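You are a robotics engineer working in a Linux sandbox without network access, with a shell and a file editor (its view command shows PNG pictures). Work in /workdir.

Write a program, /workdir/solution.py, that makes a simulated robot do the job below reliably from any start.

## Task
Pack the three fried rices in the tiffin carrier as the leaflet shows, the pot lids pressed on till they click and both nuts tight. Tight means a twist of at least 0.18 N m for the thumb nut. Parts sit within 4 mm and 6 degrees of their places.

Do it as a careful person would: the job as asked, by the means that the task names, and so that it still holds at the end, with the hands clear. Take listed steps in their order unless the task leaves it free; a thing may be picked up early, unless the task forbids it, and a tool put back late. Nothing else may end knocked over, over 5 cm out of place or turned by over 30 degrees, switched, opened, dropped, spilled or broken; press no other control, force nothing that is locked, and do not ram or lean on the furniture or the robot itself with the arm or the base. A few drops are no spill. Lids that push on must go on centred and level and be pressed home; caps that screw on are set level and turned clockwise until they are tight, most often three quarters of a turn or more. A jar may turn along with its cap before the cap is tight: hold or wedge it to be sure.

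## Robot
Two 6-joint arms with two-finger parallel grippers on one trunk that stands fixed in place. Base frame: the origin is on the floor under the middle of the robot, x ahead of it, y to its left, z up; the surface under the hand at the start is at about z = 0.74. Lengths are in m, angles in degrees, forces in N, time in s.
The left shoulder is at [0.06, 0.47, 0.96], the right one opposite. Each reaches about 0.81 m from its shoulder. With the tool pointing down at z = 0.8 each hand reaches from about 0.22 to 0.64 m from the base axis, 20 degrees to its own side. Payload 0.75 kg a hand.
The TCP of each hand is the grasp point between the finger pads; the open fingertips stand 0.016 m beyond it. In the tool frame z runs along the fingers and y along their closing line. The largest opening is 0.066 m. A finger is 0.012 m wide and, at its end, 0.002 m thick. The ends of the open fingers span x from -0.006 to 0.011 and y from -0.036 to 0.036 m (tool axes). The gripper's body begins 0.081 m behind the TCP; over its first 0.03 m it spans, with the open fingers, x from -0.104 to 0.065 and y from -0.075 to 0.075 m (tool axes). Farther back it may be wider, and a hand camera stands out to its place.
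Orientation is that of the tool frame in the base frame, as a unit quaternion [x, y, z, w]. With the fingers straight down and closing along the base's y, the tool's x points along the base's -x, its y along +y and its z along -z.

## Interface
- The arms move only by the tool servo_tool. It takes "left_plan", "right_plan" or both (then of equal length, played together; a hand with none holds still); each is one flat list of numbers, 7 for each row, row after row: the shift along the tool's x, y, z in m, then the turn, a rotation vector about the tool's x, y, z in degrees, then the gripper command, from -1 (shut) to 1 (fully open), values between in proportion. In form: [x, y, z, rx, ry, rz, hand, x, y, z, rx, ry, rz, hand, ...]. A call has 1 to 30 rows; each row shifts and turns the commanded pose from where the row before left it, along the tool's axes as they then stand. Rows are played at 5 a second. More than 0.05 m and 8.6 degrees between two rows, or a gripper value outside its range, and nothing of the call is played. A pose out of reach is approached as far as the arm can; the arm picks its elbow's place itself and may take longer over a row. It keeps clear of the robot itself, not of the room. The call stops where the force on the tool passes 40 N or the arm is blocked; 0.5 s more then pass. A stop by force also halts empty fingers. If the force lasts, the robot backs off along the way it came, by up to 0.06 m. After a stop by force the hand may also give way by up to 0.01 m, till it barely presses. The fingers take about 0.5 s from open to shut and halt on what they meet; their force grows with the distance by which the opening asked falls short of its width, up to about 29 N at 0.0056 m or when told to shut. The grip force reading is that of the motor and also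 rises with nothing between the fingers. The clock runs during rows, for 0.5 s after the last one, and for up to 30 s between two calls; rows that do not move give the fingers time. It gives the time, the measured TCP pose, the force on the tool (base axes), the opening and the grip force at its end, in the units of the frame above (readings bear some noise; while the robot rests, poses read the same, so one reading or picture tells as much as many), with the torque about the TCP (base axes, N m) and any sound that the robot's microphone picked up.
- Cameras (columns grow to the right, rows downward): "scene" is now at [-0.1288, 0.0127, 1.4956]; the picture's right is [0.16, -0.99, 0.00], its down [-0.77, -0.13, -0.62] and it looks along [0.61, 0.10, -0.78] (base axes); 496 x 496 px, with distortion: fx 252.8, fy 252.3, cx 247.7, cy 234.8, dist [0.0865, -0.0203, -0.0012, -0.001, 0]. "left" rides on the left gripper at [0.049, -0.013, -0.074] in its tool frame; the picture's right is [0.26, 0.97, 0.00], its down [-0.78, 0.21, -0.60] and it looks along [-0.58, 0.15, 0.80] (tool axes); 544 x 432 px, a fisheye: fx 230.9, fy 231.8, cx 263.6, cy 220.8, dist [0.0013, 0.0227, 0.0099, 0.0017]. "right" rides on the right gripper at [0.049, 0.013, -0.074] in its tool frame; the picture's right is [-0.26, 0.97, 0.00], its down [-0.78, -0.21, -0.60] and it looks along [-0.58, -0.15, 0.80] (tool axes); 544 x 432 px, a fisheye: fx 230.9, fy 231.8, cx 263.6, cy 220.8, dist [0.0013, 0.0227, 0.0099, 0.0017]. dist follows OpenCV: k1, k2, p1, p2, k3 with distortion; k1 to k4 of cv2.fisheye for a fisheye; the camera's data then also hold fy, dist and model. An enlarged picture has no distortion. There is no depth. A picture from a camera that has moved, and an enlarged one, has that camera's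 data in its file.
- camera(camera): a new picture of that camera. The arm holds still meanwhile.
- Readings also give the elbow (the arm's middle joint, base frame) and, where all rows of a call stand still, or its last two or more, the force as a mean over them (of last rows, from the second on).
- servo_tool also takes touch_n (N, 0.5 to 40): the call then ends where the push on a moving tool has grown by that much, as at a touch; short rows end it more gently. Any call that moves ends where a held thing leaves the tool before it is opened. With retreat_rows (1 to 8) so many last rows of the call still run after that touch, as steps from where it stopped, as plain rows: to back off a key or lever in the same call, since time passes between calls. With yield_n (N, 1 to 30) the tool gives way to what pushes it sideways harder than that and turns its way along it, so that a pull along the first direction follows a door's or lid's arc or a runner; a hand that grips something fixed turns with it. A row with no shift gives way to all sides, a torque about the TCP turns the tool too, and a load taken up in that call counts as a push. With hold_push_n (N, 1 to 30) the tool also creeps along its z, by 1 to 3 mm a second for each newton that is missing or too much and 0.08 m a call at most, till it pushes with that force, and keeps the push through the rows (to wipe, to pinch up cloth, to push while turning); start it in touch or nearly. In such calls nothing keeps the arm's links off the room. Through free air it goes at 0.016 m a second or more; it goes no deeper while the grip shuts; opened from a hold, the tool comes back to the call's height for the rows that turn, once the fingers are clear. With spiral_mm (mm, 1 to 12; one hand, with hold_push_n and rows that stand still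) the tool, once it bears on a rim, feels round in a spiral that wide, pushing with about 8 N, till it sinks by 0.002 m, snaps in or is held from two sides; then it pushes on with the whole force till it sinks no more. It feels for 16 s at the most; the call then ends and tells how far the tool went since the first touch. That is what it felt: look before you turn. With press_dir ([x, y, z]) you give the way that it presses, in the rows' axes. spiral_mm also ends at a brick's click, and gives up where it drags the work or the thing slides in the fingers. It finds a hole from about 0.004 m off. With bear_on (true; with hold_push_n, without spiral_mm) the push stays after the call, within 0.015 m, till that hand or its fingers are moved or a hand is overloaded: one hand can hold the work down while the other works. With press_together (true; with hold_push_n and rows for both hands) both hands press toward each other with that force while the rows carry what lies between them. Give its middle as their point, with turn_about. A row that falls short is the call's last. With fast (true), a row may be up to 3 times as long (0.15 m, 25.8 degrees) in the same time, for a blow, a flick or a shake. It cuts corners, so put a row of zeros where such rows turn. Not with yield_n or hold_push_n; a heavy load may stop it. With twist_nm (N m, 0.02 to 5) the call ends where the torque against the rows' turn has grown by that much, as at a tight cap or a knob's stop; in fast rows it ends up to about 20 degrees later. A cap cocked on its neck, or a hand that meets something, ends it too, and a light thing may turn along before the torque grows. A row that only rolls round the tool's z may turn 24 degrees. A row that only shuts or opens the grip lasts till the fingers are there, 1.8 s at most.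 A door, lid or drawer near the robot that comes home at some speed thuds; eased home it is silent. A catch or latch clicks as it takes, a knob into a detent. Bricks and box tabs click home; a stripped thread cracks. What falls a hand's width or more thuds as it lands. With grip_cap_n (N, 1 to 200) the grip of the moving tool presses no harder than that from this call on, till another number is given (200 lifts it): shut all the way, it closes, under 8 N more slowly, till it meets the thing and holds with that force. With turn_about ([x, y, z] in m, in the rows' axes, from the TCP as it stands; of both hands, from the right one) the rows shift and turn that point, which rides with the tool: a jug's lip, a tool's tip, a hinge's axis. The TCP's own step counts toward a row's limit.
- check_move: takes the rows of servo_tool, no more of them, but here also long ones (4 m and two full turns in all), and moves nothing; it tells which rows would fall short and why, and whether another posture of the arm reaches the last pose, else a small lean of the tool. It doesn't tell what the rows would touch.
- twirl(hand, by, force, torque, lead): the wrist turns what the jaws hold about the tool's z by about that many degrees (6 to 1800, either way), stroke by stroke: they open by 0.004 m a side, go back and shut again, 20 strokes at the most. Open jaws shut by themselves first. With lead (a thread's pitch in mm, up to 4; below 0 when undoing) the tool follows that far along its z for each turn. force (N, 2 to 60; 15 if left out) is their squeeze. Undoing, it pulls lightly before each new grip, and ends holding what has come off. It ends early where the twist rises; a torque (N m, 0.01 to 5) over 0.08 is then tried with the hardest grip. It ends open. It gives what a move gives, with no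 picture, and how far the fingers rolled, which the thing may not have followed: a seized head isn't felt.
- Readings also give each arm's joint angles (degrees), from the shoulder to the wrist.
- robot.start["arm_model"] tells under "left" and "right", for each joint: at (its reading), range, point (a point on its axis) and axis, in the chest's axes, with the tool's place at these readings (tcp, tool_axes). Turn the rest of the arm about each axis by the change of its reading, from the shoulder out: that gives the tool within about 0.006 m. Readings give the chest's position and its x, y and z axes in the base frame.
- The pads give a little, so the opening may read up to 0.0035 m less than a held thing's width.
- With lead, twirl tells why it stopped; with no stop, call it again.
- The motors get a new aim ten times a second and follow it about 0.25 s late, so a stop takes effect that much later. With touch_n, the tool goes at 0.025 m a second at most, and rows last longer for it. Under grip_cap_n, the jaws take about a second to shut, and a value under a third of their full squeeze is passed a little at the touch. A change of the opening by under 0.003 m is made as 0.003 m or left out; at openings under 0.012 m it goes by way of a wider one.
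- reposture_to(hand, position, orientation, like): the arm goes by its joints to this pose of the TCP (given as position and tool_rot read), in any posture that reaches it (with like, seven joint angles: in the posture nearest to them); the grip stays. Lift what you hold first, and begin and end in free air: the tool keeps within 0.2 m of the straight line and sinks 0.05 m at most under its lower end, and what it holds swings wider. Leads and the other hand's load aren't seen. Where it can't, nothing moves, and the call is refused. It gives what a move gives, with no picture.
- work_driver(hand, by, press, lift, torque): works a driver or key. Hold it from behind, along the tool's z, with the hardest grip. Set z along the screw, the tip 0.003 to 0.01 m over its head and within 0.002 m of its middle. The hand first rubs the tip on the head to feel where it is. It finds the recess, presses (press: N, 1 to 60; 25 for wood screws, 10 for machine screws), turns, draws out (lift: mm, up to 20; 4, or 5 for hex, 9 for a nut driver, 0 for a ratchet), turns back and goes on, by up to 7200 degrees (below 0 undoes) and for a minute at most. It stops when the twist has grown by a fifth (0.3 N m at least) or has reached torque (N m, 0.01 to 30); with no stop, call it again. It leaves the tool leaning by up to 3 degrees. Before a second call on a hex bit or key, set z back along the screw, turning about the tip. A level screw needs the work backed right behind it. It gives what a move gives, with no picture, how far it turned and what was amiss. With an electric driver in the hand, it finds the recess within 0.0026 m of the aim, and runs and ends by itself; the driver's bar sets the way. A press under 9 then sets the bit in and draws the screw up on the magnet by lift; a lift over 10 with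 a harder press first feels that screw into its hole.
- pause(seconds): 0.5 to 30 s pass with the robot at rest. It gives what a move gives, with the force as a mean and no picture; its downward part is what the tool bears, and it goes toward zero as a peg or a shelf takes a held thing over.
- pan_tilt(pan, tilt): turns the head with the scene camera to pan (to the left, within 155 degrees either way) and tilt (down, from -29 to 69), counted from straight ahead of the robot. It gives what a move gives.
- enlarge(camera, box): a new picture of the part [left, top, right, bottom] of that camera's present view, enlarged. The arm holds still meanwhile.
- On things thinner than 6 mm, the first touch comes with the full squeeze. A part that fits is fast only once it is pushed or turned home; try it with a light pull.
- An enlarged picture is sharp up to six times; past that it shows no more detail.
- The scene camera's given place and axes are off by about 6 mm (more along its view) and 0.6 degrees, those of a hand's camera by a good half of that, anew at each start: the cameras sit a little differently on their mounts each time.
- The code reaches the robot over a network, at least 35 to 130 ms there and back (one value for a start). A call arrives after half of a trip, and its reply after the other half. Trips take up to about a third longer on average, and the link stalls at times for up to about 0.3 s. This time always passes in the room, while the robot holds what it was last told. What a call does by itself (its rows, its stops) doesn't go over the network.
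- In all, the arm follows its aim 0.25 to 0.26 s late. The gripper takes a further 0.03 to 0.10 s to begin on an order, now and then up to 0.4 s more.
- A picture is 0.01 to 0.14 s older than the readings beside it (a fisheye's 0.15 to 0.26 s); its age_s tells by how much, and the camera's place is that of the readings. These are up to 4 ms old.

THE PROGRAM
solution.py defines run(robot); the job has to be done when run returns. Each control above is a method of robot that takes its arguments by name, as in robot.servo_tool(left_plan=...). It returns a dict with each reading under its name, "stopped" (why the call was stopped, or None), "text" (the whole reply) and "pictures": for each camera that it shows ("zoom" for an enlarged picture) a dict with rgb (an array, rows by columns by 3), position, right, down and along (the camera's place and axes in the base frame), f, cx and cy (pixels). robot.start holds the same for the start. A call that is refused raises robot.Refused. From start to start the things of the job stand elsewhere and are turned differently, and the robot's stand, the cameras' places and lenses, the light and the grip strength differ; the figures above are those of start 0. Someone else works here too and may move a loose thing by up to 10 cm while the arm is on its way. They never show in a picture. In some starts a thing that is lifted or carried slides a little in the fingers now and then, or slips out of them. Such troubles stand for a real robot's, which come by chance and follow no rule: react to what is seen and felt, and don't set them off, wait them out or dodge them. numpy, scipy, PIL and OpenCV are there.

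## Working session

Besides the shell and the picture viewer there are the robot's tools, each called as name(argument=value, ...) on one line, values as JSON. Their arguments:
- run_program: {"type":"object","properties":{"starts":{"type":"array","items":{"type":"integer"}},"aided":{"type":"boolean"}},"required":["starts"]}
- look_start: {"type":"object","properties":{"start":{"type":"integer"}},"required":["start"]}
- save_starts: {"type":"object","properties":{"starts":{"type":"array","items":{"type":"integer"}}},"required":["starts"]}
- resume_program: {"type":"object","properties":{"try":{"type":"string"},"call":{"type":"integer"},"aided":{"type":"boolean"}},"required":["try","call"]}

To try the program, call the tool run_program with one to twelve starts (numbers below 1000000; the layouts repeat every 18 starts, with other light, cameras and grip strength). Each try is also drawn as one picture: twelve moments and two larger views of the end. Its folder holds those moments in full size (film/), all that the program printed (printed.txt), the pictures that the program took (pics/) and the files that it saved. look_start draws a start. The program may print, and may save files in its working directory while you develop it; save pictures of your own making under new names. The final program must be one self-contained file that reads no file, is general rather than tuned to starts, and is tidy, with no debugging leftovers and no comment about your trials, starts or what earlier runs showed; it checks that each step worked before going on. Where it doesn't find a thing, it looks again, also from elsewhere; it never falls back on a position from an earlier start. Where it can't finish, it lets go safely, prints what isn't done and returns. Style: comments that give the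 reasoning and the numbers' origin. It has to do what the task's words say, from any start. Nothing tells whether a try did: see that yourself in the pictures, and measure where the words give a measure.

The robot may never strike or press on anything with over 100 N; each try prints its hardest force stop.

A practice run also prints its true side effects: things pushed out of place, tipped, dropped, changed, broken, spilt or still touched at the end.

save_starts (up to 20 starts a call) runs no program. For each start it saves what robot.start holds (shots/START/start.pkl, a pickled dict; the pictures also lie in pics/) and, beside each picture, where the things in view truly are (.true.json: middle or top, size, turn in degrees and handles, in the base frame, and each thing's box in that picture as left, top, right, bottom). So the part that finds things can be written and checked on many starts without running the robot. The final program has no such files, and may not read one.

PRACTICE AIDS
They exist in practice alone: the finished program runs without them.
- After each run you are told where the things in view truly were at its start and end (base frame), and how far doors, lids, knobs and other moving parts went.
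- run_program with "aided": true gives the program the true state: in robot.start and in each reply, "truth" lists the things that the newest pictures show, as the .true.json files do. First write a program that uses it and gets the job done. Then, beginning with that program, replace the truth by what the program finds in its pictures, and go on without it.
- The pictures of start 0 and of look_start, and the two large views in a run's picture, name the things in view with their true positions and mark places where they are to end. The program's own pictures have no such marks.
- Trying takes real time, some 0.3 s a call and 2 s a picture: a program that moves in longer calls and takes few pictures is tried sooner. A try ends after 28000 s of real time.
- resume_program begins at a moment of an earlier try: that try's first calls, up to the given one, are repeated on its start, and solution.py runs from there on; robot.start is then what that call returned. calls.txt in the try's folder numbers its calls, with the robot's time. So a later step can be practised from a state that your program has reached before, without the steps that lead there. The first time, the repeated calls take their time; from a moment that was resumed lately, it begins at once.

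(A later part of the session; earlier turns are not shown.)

```bash
cd /workdir && ls -la . src dev tmp runs | head -120 && cat src/00_head.py src/10_geometry.py
```

```text
.:
total 80
drwxr-xr-x  9 agent agent  4096 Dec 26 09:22 .
drwxr-xr-x 22 root  root   4096 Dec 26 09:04 ..
drwxr-xr-x  2 agent agent  4096 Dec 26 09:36 dev
-rw-r--r--  1 agent agent   663 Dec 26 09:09 lay.py
-rw-r--r--  1 agent agent   666 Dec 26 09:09 mont.py
drwxr-xr-x  2 agent agent  4096 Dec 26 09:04 pics
drwxr-xr-x 12 agent agent  4096 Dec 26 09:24 runs
drwxr-xr-x 20 agent agent  4096 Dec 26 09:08 shots
-rw-r--r--  1 agent agent 34053 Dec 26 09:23 solution.py
drwxr-xr-x  2 agent agent  4096 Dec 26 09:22 src
drwxr-xr-x  3 agent agent  4096 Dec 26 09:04 start0
drwxr-xr-x  2 agent agent  4096 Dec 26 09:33 tmp

dev:
total 64
drwxr-xr-x 2 agent agent 4096 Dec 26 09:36 .
drwxr-xr-x 9 agent agent 4096 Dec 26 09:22 ..
-rw-r--r-- 1 agent agent 4482 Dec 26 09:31 dims.py
-rw-r--r-- 1 agent agent 4437 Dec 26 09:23 e3.py
-rw-r--r-- 1 agent agent  149 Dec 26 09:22 env.py
-rw-r--r-- 1 agent agent 2249 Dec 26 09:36 err.py
-rw-r--r-- 1 agent agent 3330 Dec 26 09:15 kin.py
-rwxr-xr-x 1 agent agent  170 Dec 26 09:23 mk.sh
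-rw-r--r-- 1 agent agent 5456 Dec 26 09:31 shapes_param.py
-rw-r--r-- 1 agent agent  502 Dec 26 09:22 t1.py
-rw-r--r-- 1 agent agent  941 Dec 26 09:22 t2.py
-rw-r--r-- 1 agent agent  558 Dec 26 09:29 t3.py
-rw-r--r-- 1 agent agent 1100 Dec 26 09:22 util.py

runs:
total 48
drwxr-xr-x 12 agent agent 4096 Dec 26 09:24 .
drwxr-xr-x  9 agent agent 4096 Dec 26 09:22 ..
drwxr-xr-x  4 agent agent 4096 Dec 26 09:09 002_start0
drwxr-xr-x  4 agent agent 4096 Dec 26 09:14 003_start3
drwxr-xr-x  4 agent agent 4096 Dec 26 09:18 004_start11
drwxr-xr-x  4 agent agent 4096 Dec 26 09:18 004_start16
drwxr-xr-x  4 agent agent 4096 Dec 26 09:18 004_start3
drwxr-xr-x  4 agent agent 4096 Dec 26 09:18 004_start8
drwxr-xr-x  4 agent agent 4096 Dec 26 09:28 005_start11
drwxr-xr-x  4 agent agent 4096 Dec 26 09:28 005_start16
drwxr-xr-x  4 agent agent 4096 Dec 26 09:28 005_start3
drwxr-xr-x  4 agent agent 4096 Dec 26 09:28 005_start8

src:
total 40
drwxr-xr-x 2 agent agent  4096 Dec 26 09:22 .
drwxr-xr-x 9 agent agent  4096 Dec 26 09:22 ..
-rw-r--r-- 1 agent agent   144 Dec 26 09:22 00_head.py
-rw-r--r-- 1 agent agent  2177 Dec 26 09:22 10_geometry.py
-rw-r--r-- 1 agent agent  5788 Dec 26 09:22 20_shapes.py
-rw-r--r-- 1 agent agent 13755 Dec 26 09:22 30_vision.py

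tmp:
total 7112
drwxr-xr-x 2 agent agent    4096 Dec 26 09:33 .
drwxr-xr-x 9 agent agent    4096 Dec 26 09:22 ..
-rw-r--r-- 1 agent agent 3310958 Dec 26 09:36 a.png
-rw-r--r-- 1 agent agent 2179297 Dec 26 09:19 b.png
-rw-r--r-- 1 agent agent    1856 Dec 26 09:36 dim.pkl
-rw-r--r-- 1 agent agent  495618 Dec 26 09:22 f_left.png
-rw-r--r-- 1 agent agent  549168 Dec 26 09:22 f_right.png
-rw-r--r-- 1 agent agent  717420 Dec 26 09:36 poses.pkl
import cv2
import numpy as np
from scipy.spatial import ConvexHull
from scipy.spatial.transform import Rotation

PIXEL_ORIGIN = 0.5
EDGE = 0.03
# ---------------------------------------------------------------- geometry
UP = np.array([0.0, 0.0, 1.0])
rad, deg, norm = np.radians, np.degrees, np.linalg.norm


def rot_y(a):
    c, s = np.cos(a), np.sin(a)
    return np.array([[c, 0, s], [0, 1, 0], [-s, 0, c]])


def rot_z(a):
    c, s = np.cos(a), np.sin(a)
    return np.array([[c, -s, 0], [s, c, 0], [0, 0, 1]])


def rot(vector):
    """Rotation matrix of a rotation vector."""
    return cv2.Rodrigues(np.array(vector, float))[0]


def rotvec(R):
    return Rotation.from_matrix(R).as_rotvec()


def pose(p=(0, 0, 0), R=None):
    T = np.eye(4)
    T[:3, 3] = p
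    if R is not None:
        T[:3, :3] = R
    return T


def inv(T):
    return pose(-T[:3, :3].T @ T[:3, 3], T[:3, :3].T)


def apply(T, points):
    return np.asarray(points, float) @ T[:3, :3].T + T[:3, 3]


def shifted(T, shift):
    return pose(T[:3, 3] + shift, T[:3, :3])


def twisted(T, twist, centre=None):
    """T moved by a twist (shift, rotation vector about centre), in base axes."""
    centre = T[:3, 3] if centre is None else centre
    R = rot(twist[3:])
    return pose(centre + twist[:3] + R @ (T[:3, 3] - centre), R @ T[:3, :3])


def twist_to(A, B):
    """The twist about A's origin that takes pose A to pose B."""
    return np.r_[B[:3, 3] - A[:3, 3], rotvec(B[:3, :3] @ A[:3, :3].T)]


def unit(v):
    v = np.asarray(v, float)
    return v / np.maximum(norm(v, axis=-1, keepdims=True), 1e-12)


def cross(a, b):
    """np.cross without its overhead."""
    return np.stack([a[..., 1] * b[..., 2] - a[..., 2] * b[..., 1],
                     a[..., 2] * b[..., 0] - a[..., 0] * b[..., 2],
                     a[..., 0] * b[..., 1] - a[..., 1] * b[..., 0]], -1)


def align(a, b):
    """The smallest rotation that takes direction a to direction b."""
    axis = cross(a, b)
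    return rot(unit(axis) * np.arctan2(norm(axis), a @ b))


def yaw_of(T):
    return np.arctan2(T[1, 0] - T[0, 1], T[0, 0] + T[1, 1])


def tilt_of(T):
    return np.arccos(np.clip(T[2, 2], -1, 1))


def wrap(a, period=2 * np.pi):
    return (a + period / 2) % period - period / 2


def heading(a):
    return np.array([np.cos(a), np.sin(a), 0.0])
```

```bash
cd /workdir && cat src/20_shapes.py src/30_vision.py
```

```text
# ---------------------------------------------------------------- shapes
class Shape:
    """A rigid thing as a few primitives in its own frame.

    It knows its edges (to find it in pictures), what it hides from a camera,
    and the distance to its solid (to keep the hands clear of it).
    """

    def __init__(self, step=0.001):
        self.step = step
        self.points, self.tangents = np.zeros((0, 3)), np.zeros((0, 3))
        self.tags = np.zeros(0, "U12")
        self.cones, self.tubes, self.boxes, self.hulls = [], [], [], []
        self.low, self.high = np.full(3, np.inf), np.full(3, -np.inf)

    def _grow(self, points):
        self.low = np.minimum(self.low, np.min(points, 0))
        self.high = np.maximum(self.high, np.max(points, 0))

    def _add(self, points, tangents, tag):
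        self.points = np.vstack([self.points, points])
        self.tangents = np.vstack([self.tangents, unit(tangents)])
        self.tags = np.r_[self.tags, [tag] * len(points)]
        self._grow(points)

    def line(self, a, b, tag=""):
        a, b = np.array(a, float), np.array(b, float)
        n = max(2, int(norm(b - a) / self.step))
        self._add(a + np.outer((np.arange(n) + 0.5) / n, b - a), np.tile(b - a, (n, 1)), tag)

    def circle(self, r, z, at=(0, 0), arc=(0, 360), tag=""):
        span = rad(arc[1] - arc[0])
        n = max(int(r * span / self.step), int(span * 5), 2)
        a = rad(arc[0]) + span * (np.arange(n) + 0.5) / n
        c, s = np.cos(a), np.sin(a)
        self._add(np.c_[at[0] + r * c, at[1] + r * s, np.full(n, z)], np.c_[-s, c, 0 * a], tag)

    def sides(self, r0, z0, r1, z1, at=(0, 0), tag=""):
        """The two outlines of an upright cone; they move with the viewpoint."""
        self.cones.append((r0, z0, r1, z1, np.array(at, float), tag))

    def tube(self, r, z0, z1, at=(0, 0), bore=0.0):
        self.tubes.append((r, z0, z1, np.array(at, float), bore))
        self._grow([[at[0] - r, at[1] - r, z0], [at[0] + r, at[1] + r, z1]])

    def box(self, low, high):
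        self.boxes.append((np.array(low, float), np.array(high, float)))
        self._grow([low, high])

    def hull(self, corners):
        self.hulls.append(np.unique(ConvexHull(corners).equations.round(6), axis=0))
        self._grow(corners)

    def edges(self, eye):
        """Edge points, their tangents and tags as seen from eye (own frame)."""
        P, D, tags = [self.points], [self.tangents], [self.tags]
        for r0, z0, r1, z1, at, tag in self.cones:
            v = eye[:2] - at
            r_eye = r0 + (r1 - r0) * (eye[2] - z0) / (z1 - z0)
            if norm(v) <= abs(r_eye) * 1.02:
                continue
            n = max(3, int(abs(z1 - z0) / self.step))
            t = (np.arange(n) + 0.5) / n
            for sign in (-1, 1):
                u = heading(np.arctan2(v[1], v[0]) + sign * np.arccos(r_eye / norm(v)))
                a, b = np.r_[at, z0] + r0 * u, np.r_[at, z1] + r1 * u
                P.append(a + np.outer(t, b - a))
                D.append(np.tile(unit(b - a), (n, 1)))
                tags.append([tag] * n)
        return np.vstack(P), np.vstack(D), np.concatenate(tags)

    def hides(self, points, eye, slack):
        """Which sight lines from points to eye (own frame) pass through the solid,
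        made smaller by slack so that a thing does not hide its own edges."""
        d = eye - points
        d[np.abs(d) < 1e-9] = 1e-9
        hidden = np.zeros(len(points), bool)

        def slab(low, high, p, d):
            t0, t1 = (low - p) / d, (high - p) / d
            return np.maximum(np.minimum(t0, t1).max(1), 0), np.minimum(np.maximum(t0, t1).min(1), 1)

        t0, t1 = slab(self.low + min(slack, 0), self.high - min(slack, 0), points, d)
        near = np.flatnonzero(t0 < t1)
        if not len(near):
            return hidden
        p, d = points[near], d[near]
        hit = np.zeros(len(near), bool)
        for low, high in self.boxes:
            t0, t1 = slab(low + slack, high - slack, p, d)
            hit |= t0 < t1
        a = (d[:, :2] ** 2).sum(1)
        for r, z0, z1, at, bore in self.tubes:
            t0, t1 = slab(z0 + slack, z1 - slack, p[:, 2:], d[:, 2:])
            o = p[:, :2] - at
            closest = np.clip(-(o * d[:, :2]).sum(1) / a, t0, t1)
            r_at = [norm(o + t[:, None] * d[:, :2], axis=1) for t in (closest, t0, t1)]
            hit |= (t0 < t1) & (r_at[0] < r - slack) & (np.maximum(r_at[1], r_at[2]) > bore + slack)
        for planes in self.hulls:
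            rate = d @ planes[:, :3].T
            t = -(p @ planes[:, :3].T + planes[:, 3] + slack) / np.where(rate == 0, 1e-12, rate)
            hit |= np.where(rate < 0, t, 0).max(1).clip(0) < np.where(rate >= 0, t, 1).min(1).clip(max=1)
        hidden[near] = hit
        return hidden

    def distance(self, p):
        """Signed distance from points (own frame) to the solid."""
        best = np.full(len(p), np.inf)

        def outside(gaps):
            return norm(np.maximum(gaps, 0), axis=1) + np.minimum(gaps.max(1), 0)

        for low, high in self.boxes:
            best = np.minimum(best, outside(np.maximum(low - p, p - high)))
        for r, z0, z1, at, bore in self.tubes:
            rho = np.hypot(p[:, 0] - at[0], p[:, 1] - at[1])
            side = np.maximum(rho - r, bore - rho) if bore else rho - r
            best = np.minimum(best, outside(np.c_[side, np.maximum(z0 - p[:, 2], p[:, 2] - z1)]))
        for planes in self.hulls:
            best = np.minimum(best, (p @ planes[:, :3].T + planes[:, 3]).max(1))
        return best


class Thing:
    """A shape at a pose in the base frame."""

    def __init__(self, name, shape, T):
        self.name, self.shape, self.T = name, shape, T

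    @property
    def p(self):
        return self.T[:3, 3]
# ---------------------------------------------------------------- pictures
class View:
    """A picture with its camera. T is the camera's pose: right, down, along, place."""

    def __init__(self, picture, T=None):
        self.rgb = np.asarray(picture["rgb"])
        self.height, self.width = self.rgb.shape[:2]
        self.f = np.array([picture["f"], picture.get("fy", picture["f"])])
        self.centre = np.array([picture["cx"], picture["cy"]]) - PIXEL_ORIGIN
        self.model, self.dist = picture.get("model"), picture.get("dist")
        axes = np.column_stack([picture[k] for k in ("right", "down", "along")])
        self.given = pose(picture["position"], Rotation.from_matrix(axes).as_matrix())
        self.T = self.given.copy() if T is None else T
        # Logarithms make an edge's strength independent of the light on it. Colour
        # counts more than brightness, which shadows and highlights also change.
        log = np.log(cv2.GaussianBlur(self.rgb.astype(np.float32), (0, 0), 0.8) + 14)
        self.tone = log @ np.array([[0.33, 1.1, 0.45], [0.34, -1.1, 0.45], [0.33, 0, -0.9]], np.float32)
        self._maps = {}

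    def project(self, points):
        c = (points - self.T[:3, 3]) @ self.T[:3, :3]
        if self.model == "fisheye":
            rho = np.maximum(np.hypot(c[..., 0], c[..., 1]), 1e-9)
            a = np.arctan2(rho, c[..., 2])
            k, b = self.dist, np.minimum(a, 1.5) ** 2
            xy = c[..., :2] * (a * (1 + b * (k[0] + b * (k[1] + b * (k[2] + b * k[3])))) / rho)[..., None]
        else:
            xy = c[..., :2] / np.maximum(c[..., 2:], 1e-4)
            if self.dist is not None:
                k1, k2, p1, p2, _ = self.dist
                x, y = xy[..., 0], xy[..., 1]
                b = np.minimum(x * x + y * y, 3.0)
                g = 1 + b * (k1 + b * k2)
                xy = np.stack([x * g + 2 * p1 * x * y + p2 * (b + 2 * x * x),
                               y * g + 2 * p2 * x * y + p1 * (b + 2 * y * y)], -1)
        return xy * self.f + self.centre

    def rays(self, pixels):
        """Unit sight lines (base axes) through pixels."""
        xy = (np.asarray(pixels, float).reshape(-1, 2) - self.centre) / self.f
        if self.model == "fisheye":
            r = np.maximum(norm(xy, axis=1), 1e-9)
            a, k = r.copy(), self.dist
            for _ in range(12):
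                b = a * a
                a = 0.4 * a + 0.6 * r / (1 + b * (k[0] + b * (k[1] + b * (k[2] + b * k[3]))))
            c = np.c_[xy * (np.sin(a) / r)[:, None], np.cos(a)]
        else:
            if self.dist is not None:
                xy = cv2.undistortPoints(xy[:, None], np.eye(3), np.array(self.dist))[:, 0]
            c = unit(np.c_[xy, np.ones(len(xy))])
        return c @ self.T[:3, :3].T

    def on_level(self, pixels, z):
        """Where the sight lines through pixels meet the level z."""
        d = self.rays(pixels)
        return self.T[:3, 3] + d * ((z - self.T[2, 3]) / np.minimum(d[:, 2], -1e-3))[:, None]

    def shows(self, uv, margin=3):
        ok = ((uv >= margin) & (uv <= np.array([self.width, self.height]) - 1 - margin)).all(-1)
        if self.model == "fisheye":     # the lens draws a circle of 272 px radius
            ok &= norm(uv - self.centre, axis=-1) < 266 - margin
        return ok

    def edge_maps(self, reach):
        """Edge strength (0..1) for 8 directions of the normal, spread by reach pixels."""
        if not self._maps:
            gx, gy = (cv2.Sobel(self.tone, -1, *d, scale=1 / 8) for d in ((1, 0), (0, 1)))
            xx, yy, xy = (cv2.GaussianBlur(cv2.transform(a * b, np.ones((1, 3))), (0, 0), 1.0)
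                          for a, b in ((gx, gx), (gy, gy), (gx, gy)))
            scale = 1 / (xx + yy + EDGE ** 2)
            along, across = (xx - yy) * scale, 2 * xy * scale
            self._maps[0] = [np.maximum(along * np.float32(np.cos(a)) + across * np.float32(np.sin(a)), 0) ** 2
                             for a in np.arange(8) * np.pi / 4]
        if reach not in self._maps:
            disc = cv2.getStructuringElement(cv2.MORPH_RECT, (2 * (reach // 2) + 1,) * 2)
            self._maps[reach] = np.array([cv2.blur(cv2.dilate(m, disc), (reach | 1,) * 2) for m in self._maps[0]])
        return self._maps[reach]


def sample(image, uv):
    """Bilinear samples of an image at pixel places of shape (n, m, 2)."""
    return cv2.remap(image, uv.astype(np.float32), None, cv2.INTER_LINEAR, borderMode=cv2.BORDER_REPLICATE)


class Freedom:
    """Things and views that may move together about centre, with covariance cov
    (shift in m, turn in rad, base axes)."""

    def __init__(self, members, centre, cov):
        self.members, self.centre = list(members), np.array(centre, float)
        values, vectors = np.linalg.eigh(np.diag(np.square(cov)) if np.ndim(cov) == 1 else cov)
        keep = values > 1e-14
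        self.root = vectors[:, keep] * np.sqrt(values[keep])
        self.cov = self.root @ self.root.T


def spread(shift, turn):
    """Standard deviations for a Freedom from mm and degrees (one value or three)."""
    return np.r_[np.broadcast_to(shift, 3) * 1e-3, rad(np.broadcast_to(turn, 3))]


class Fit:
    """Moves things and cameras till the things' edges lie on the pictures' edges.

    The unknowns x are the Freedoms' twists in units of their standard deviations.
    """

    def __init__(self, views, things, freedoms, blockers=(), gap=4.0):
        self.views, self.things, self.freedoms, self.gap = views, list(things), freedoms, gap
        self.blockers = [b for b in blockers if b not in self.things]
        self.start = {m: m.T for f in freedoms for m in f.members}
        self.cuts = np.cumsum([0] + [f.root.shape[1] for f in freedoms])
        self.x = np.zeros(self.cuts[-1])
        self.support, self.seen, self.score = {}, {}, 0.0

    def move_to(self, x):
        self.x = x
        for member, T in self.start.items():
            for i, f in reversed(list(enumerate(self.freedoms))):
                if member in f.members:
                    T = twisted(T, f.root @ x[self.cuts[i]:self.cuts[i + 1]], f.centre)
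            member.T = T

    def pick(self, gap, margin=3):
        """Choose edge points that each view can see, about gap pixels apart."""
        self.picked = []
        for view in self.views:
            eye, parts = view.T[:3, 3], []
            for k, thing in enumerate(self.things):
                if not any((thing in f.members) != (view in f.members) for f in self.freedoms) and self.freedoms:
                    continue
                P, D, tags = thing.shape.edges(apply(inv(thing.T), eye))
                W = apply(thing.T, P)
                uv = view.project(W)
                run = norm(view.project(W + D @ thing.T[:3, :3].T * thing.shape.step) - uv, axis=1)
                ok = view.shows(uv, margin)
                total = np.cumsum(np.minimum(run / gap, 1) * ok)
                keep = np.flatnonzero(np.diff(np.floor(total), prepend=0) > 0)
                parts.append((np.full(len(keep), k), P[keep], D[keep], W[keep], tags[keep]))
            if not parts:
                continue
            owner, P, D, W, tags = (np.concatenate(a) for a in zip(*parts))
            free = np.ones(len(W), bool)
            for thing in self.things + self.blockers:
                back = inv(thing.T)
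                slack = 0.0003 if thing in self.things else -0.001
                free &= ~thing.shape.hides(apply(back, W), apply(back, eye), slack)
            if free.any():
                self.picked.append((view, owner[free], P[free], D[free], tags[free]))

    def linearise(self):
        """For each view: pixels, normals, and how the pixels move with x."""
        poses = np.array([t.T for t in self.things])
        for view, owner, P, D, _ in self.picked:
            R = poses[owner, :3, :3]
            W = np.einsum("nij,nj->ni", R, P) + poses[owner, :3, 3]
            uv = view.project(W)
            G = np.stack([(view.project(W + e) - uv) / 1e-5 for e in np.eye(3) * 1e-5], -1)
            along = unit(np.einsum("nij,nj->ni", G, np.einsum("nij,nj->ni", R, D)))
            J = np.zeros((len(W), 2, len(self.x)))
            for i, f in enumerate(self.freedoms):
                sign = np.array([t in f.members for t in self.things], float)[owner] - (view in f.members)
                if sign.any():
                    full = np.concatenate([G, cross((W - f.centre)[:, None], G)], -1)
                    J[:, :, self.cuts[i]:self.cuts[i + 1]] = full @ f.root * sign[:, None, None]
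            yield view, owner, uv, np.c_[-along[:, 1], along[:, 0]], J

    def search(self, tries=1500, points=350):
        """Coarse stage: random poses drawn from the prior, scored on spread edge
        maps, then drawn again closer and closer round the best ones."""
        self.pick(self.gap, margin=-20)
        data = list(self.linearise())
        if not data:
            return self
        rng = np.random.default_rng(0)
        skip = max(1, sum(len(d[2]) for d in data) // points)
        data = [(v, uv[::skip], np.rint(np.arctan2(n[::skip, 1], n[::skip, 0]) * 8 / np.pi).astype(int) % 8, J[::skip])
                for v, _, uv, n, J in data]
        J = np.concatenate([d[3] for d in data]).reshape(-1, len(self.x))
        power, modes = np.linalg.eigh(J.T @ J * 2 / len(J))
        pixels = np.sqrt(np.maximum(power, 1e-9))     # mean pixel travel per sigma of each mode
        count = len(J) / 2
        best, radius = np.zeros((1, len(self.x))), pixels.max()
        while True:
            reach = int(np.clip(radius / 2.5, 1, 9)) | 1
            steps = rng.standard_normal((tries, len(self.x))) * np.minimum(radius / pixels, 1.2) @ modes.T
            X = best[np.arange(tries) % len(best)] + steps
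            X[:len(best)] = best
            score = -0.004 * ((X + self.x) ** 2).sum(1)
            for view, uv, way, J in data:
                at = (X.astype(np.float32) @ J.reshape(-1, len(self.x)).T.astype(np.float32)
                      + (uv.ravel() + 0.5).astype(np.float32)).astype(np.int32)
                u, v = at[:, 0::2].clip(0, view.width - 1), at[:, 1::2].clip(0, view.height - 1)
                score += view.edge_maps(reach).ravel()[(way * view.height + v) * view.width + u].sum(1) / count
            best = X[np.argsort(-score)[:max(4, int(min(radius, 10) * 4))]]
            if radius < 1.0:
                break
            radius *= 0.5
            tries = max(400, tries * 2 // 3)
        self.move_to(self.x + best[0])
        return self

    def refine(self, widths=(3.0, 1.5, 0.8)):
        """Fine stage: pull each point onto an edge along its normal, by weights
        that narrow from round to round (widths in pixels)."""
        information = np.eye(len(self.x))
        for turn, width in enumerate(widths):
            if turn in (0, len(widths) - 1):
                self.pick(self.gap)
            data = list(self.linearise())
            if not data:
                self.support = {t: 0.0 for t in self.things}
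                self.seen = {t: 0 for t in self.things}
                return self
            found = [edge_peaks(view, uv, n, int(2.5 * width) + 3) for view, _, uv, n, _ in data]
            place, strength = (np.concatenate(a) for a in zip(*found))
            A = np.concatenate([np.einsum("ni,nij->nj", n, J) for _, _, _, n, J in data])
            owner = np.concatenate([d[1] for d in data])
            # Neighbouring points err alike, so a thing's points count as 40 at most.
            share = np.minimum(1, 40 / np.bincount(owner).clip(1))[owner] ** 0.75
            dx = np.zeros(len(self.x))
            for w in (width, width * 0.8, width * 0.6, width * 0.6):
                w = max(w, 0.6)
                like = strength * np.exp(-0.5 * ((place - (A @ dx)[:, None]) / w) ** 2)
                total = like.sum(1)
                weight = total / (total + 0.15) * share / 0.5 ** 2
                target = (like * place).sum(1) / (total + 1e-9)
                information = np.eye(len(self.x)) + A.T @ (A * weight[:, None])
                dx = np.linalg.solve(information, A.T @ (weight * target) - self.x)
            self.move_to(self.x + dx)
        self.miss = place - (A @ dx)[:, None]
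        self.hit = (strength * np.exp(-0.5 * self.miss ** 2)).max(1)
        self.seen = {t: int((owner == k).sum()) for k, t in enumerate(self.things)}
        self.support = {t: self.hit[owner == k].sum() / max(self.seen[t], 1) for k, t in enumerate(self.things)}
        self.score = self.hit.mean()
        self.cov = np.linalg.inv(information)
        for i, f in enumerate(self.freedoms):
            part = slice(self.cuts[i], self.cuts[i + 1])
            f.cov = f.root @ self.cov[part, part] @ f.root.T
        return self


def edge_peaks(view, uv, normals, reach):
    """The three strongest edges within reach pixels along each normal:
    their offsets and strengths (0..1)."""
    steps = np.arange(-reach - 1, reach + 2)
    line = uv[:, None] + normals[:, None] * steps[:, None]
    side = 1.5 * np.c_[normals[:, 1], -normals[:, 0]][:, None]
    left, middle, right = (sample(view.tone, line + s * side) for s in (-1, 0, 1))
    profile = (left + middle + right) / 3
    slope = norm(profile[:, 2:] - profile[:, :-2], axis=2) / 2
    skew = norm(right - left, axis=2)[:, 1:-1] / 3      # large where an edge crosses at an angle
    a, b, c = slope[:, :-2], slope[:, 1:-1], slope[:, 2:]
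    strength = ((b > a) & (b >= c)) * b * b / (b * b + 3 * skew[:, 1:-1] ** 2 + EDGE ** 2)
    place = steps[2:-2] + 0.5 * (a - c) / np.minimum(a - 2 * b + c, -1e-9)
    top = np.argsort(-strength, 1)[:, :3]
    return np.take_along_axis(place, top, 1).clip(-reach, reach), np.take_along_axis(strength, top, 1)
```

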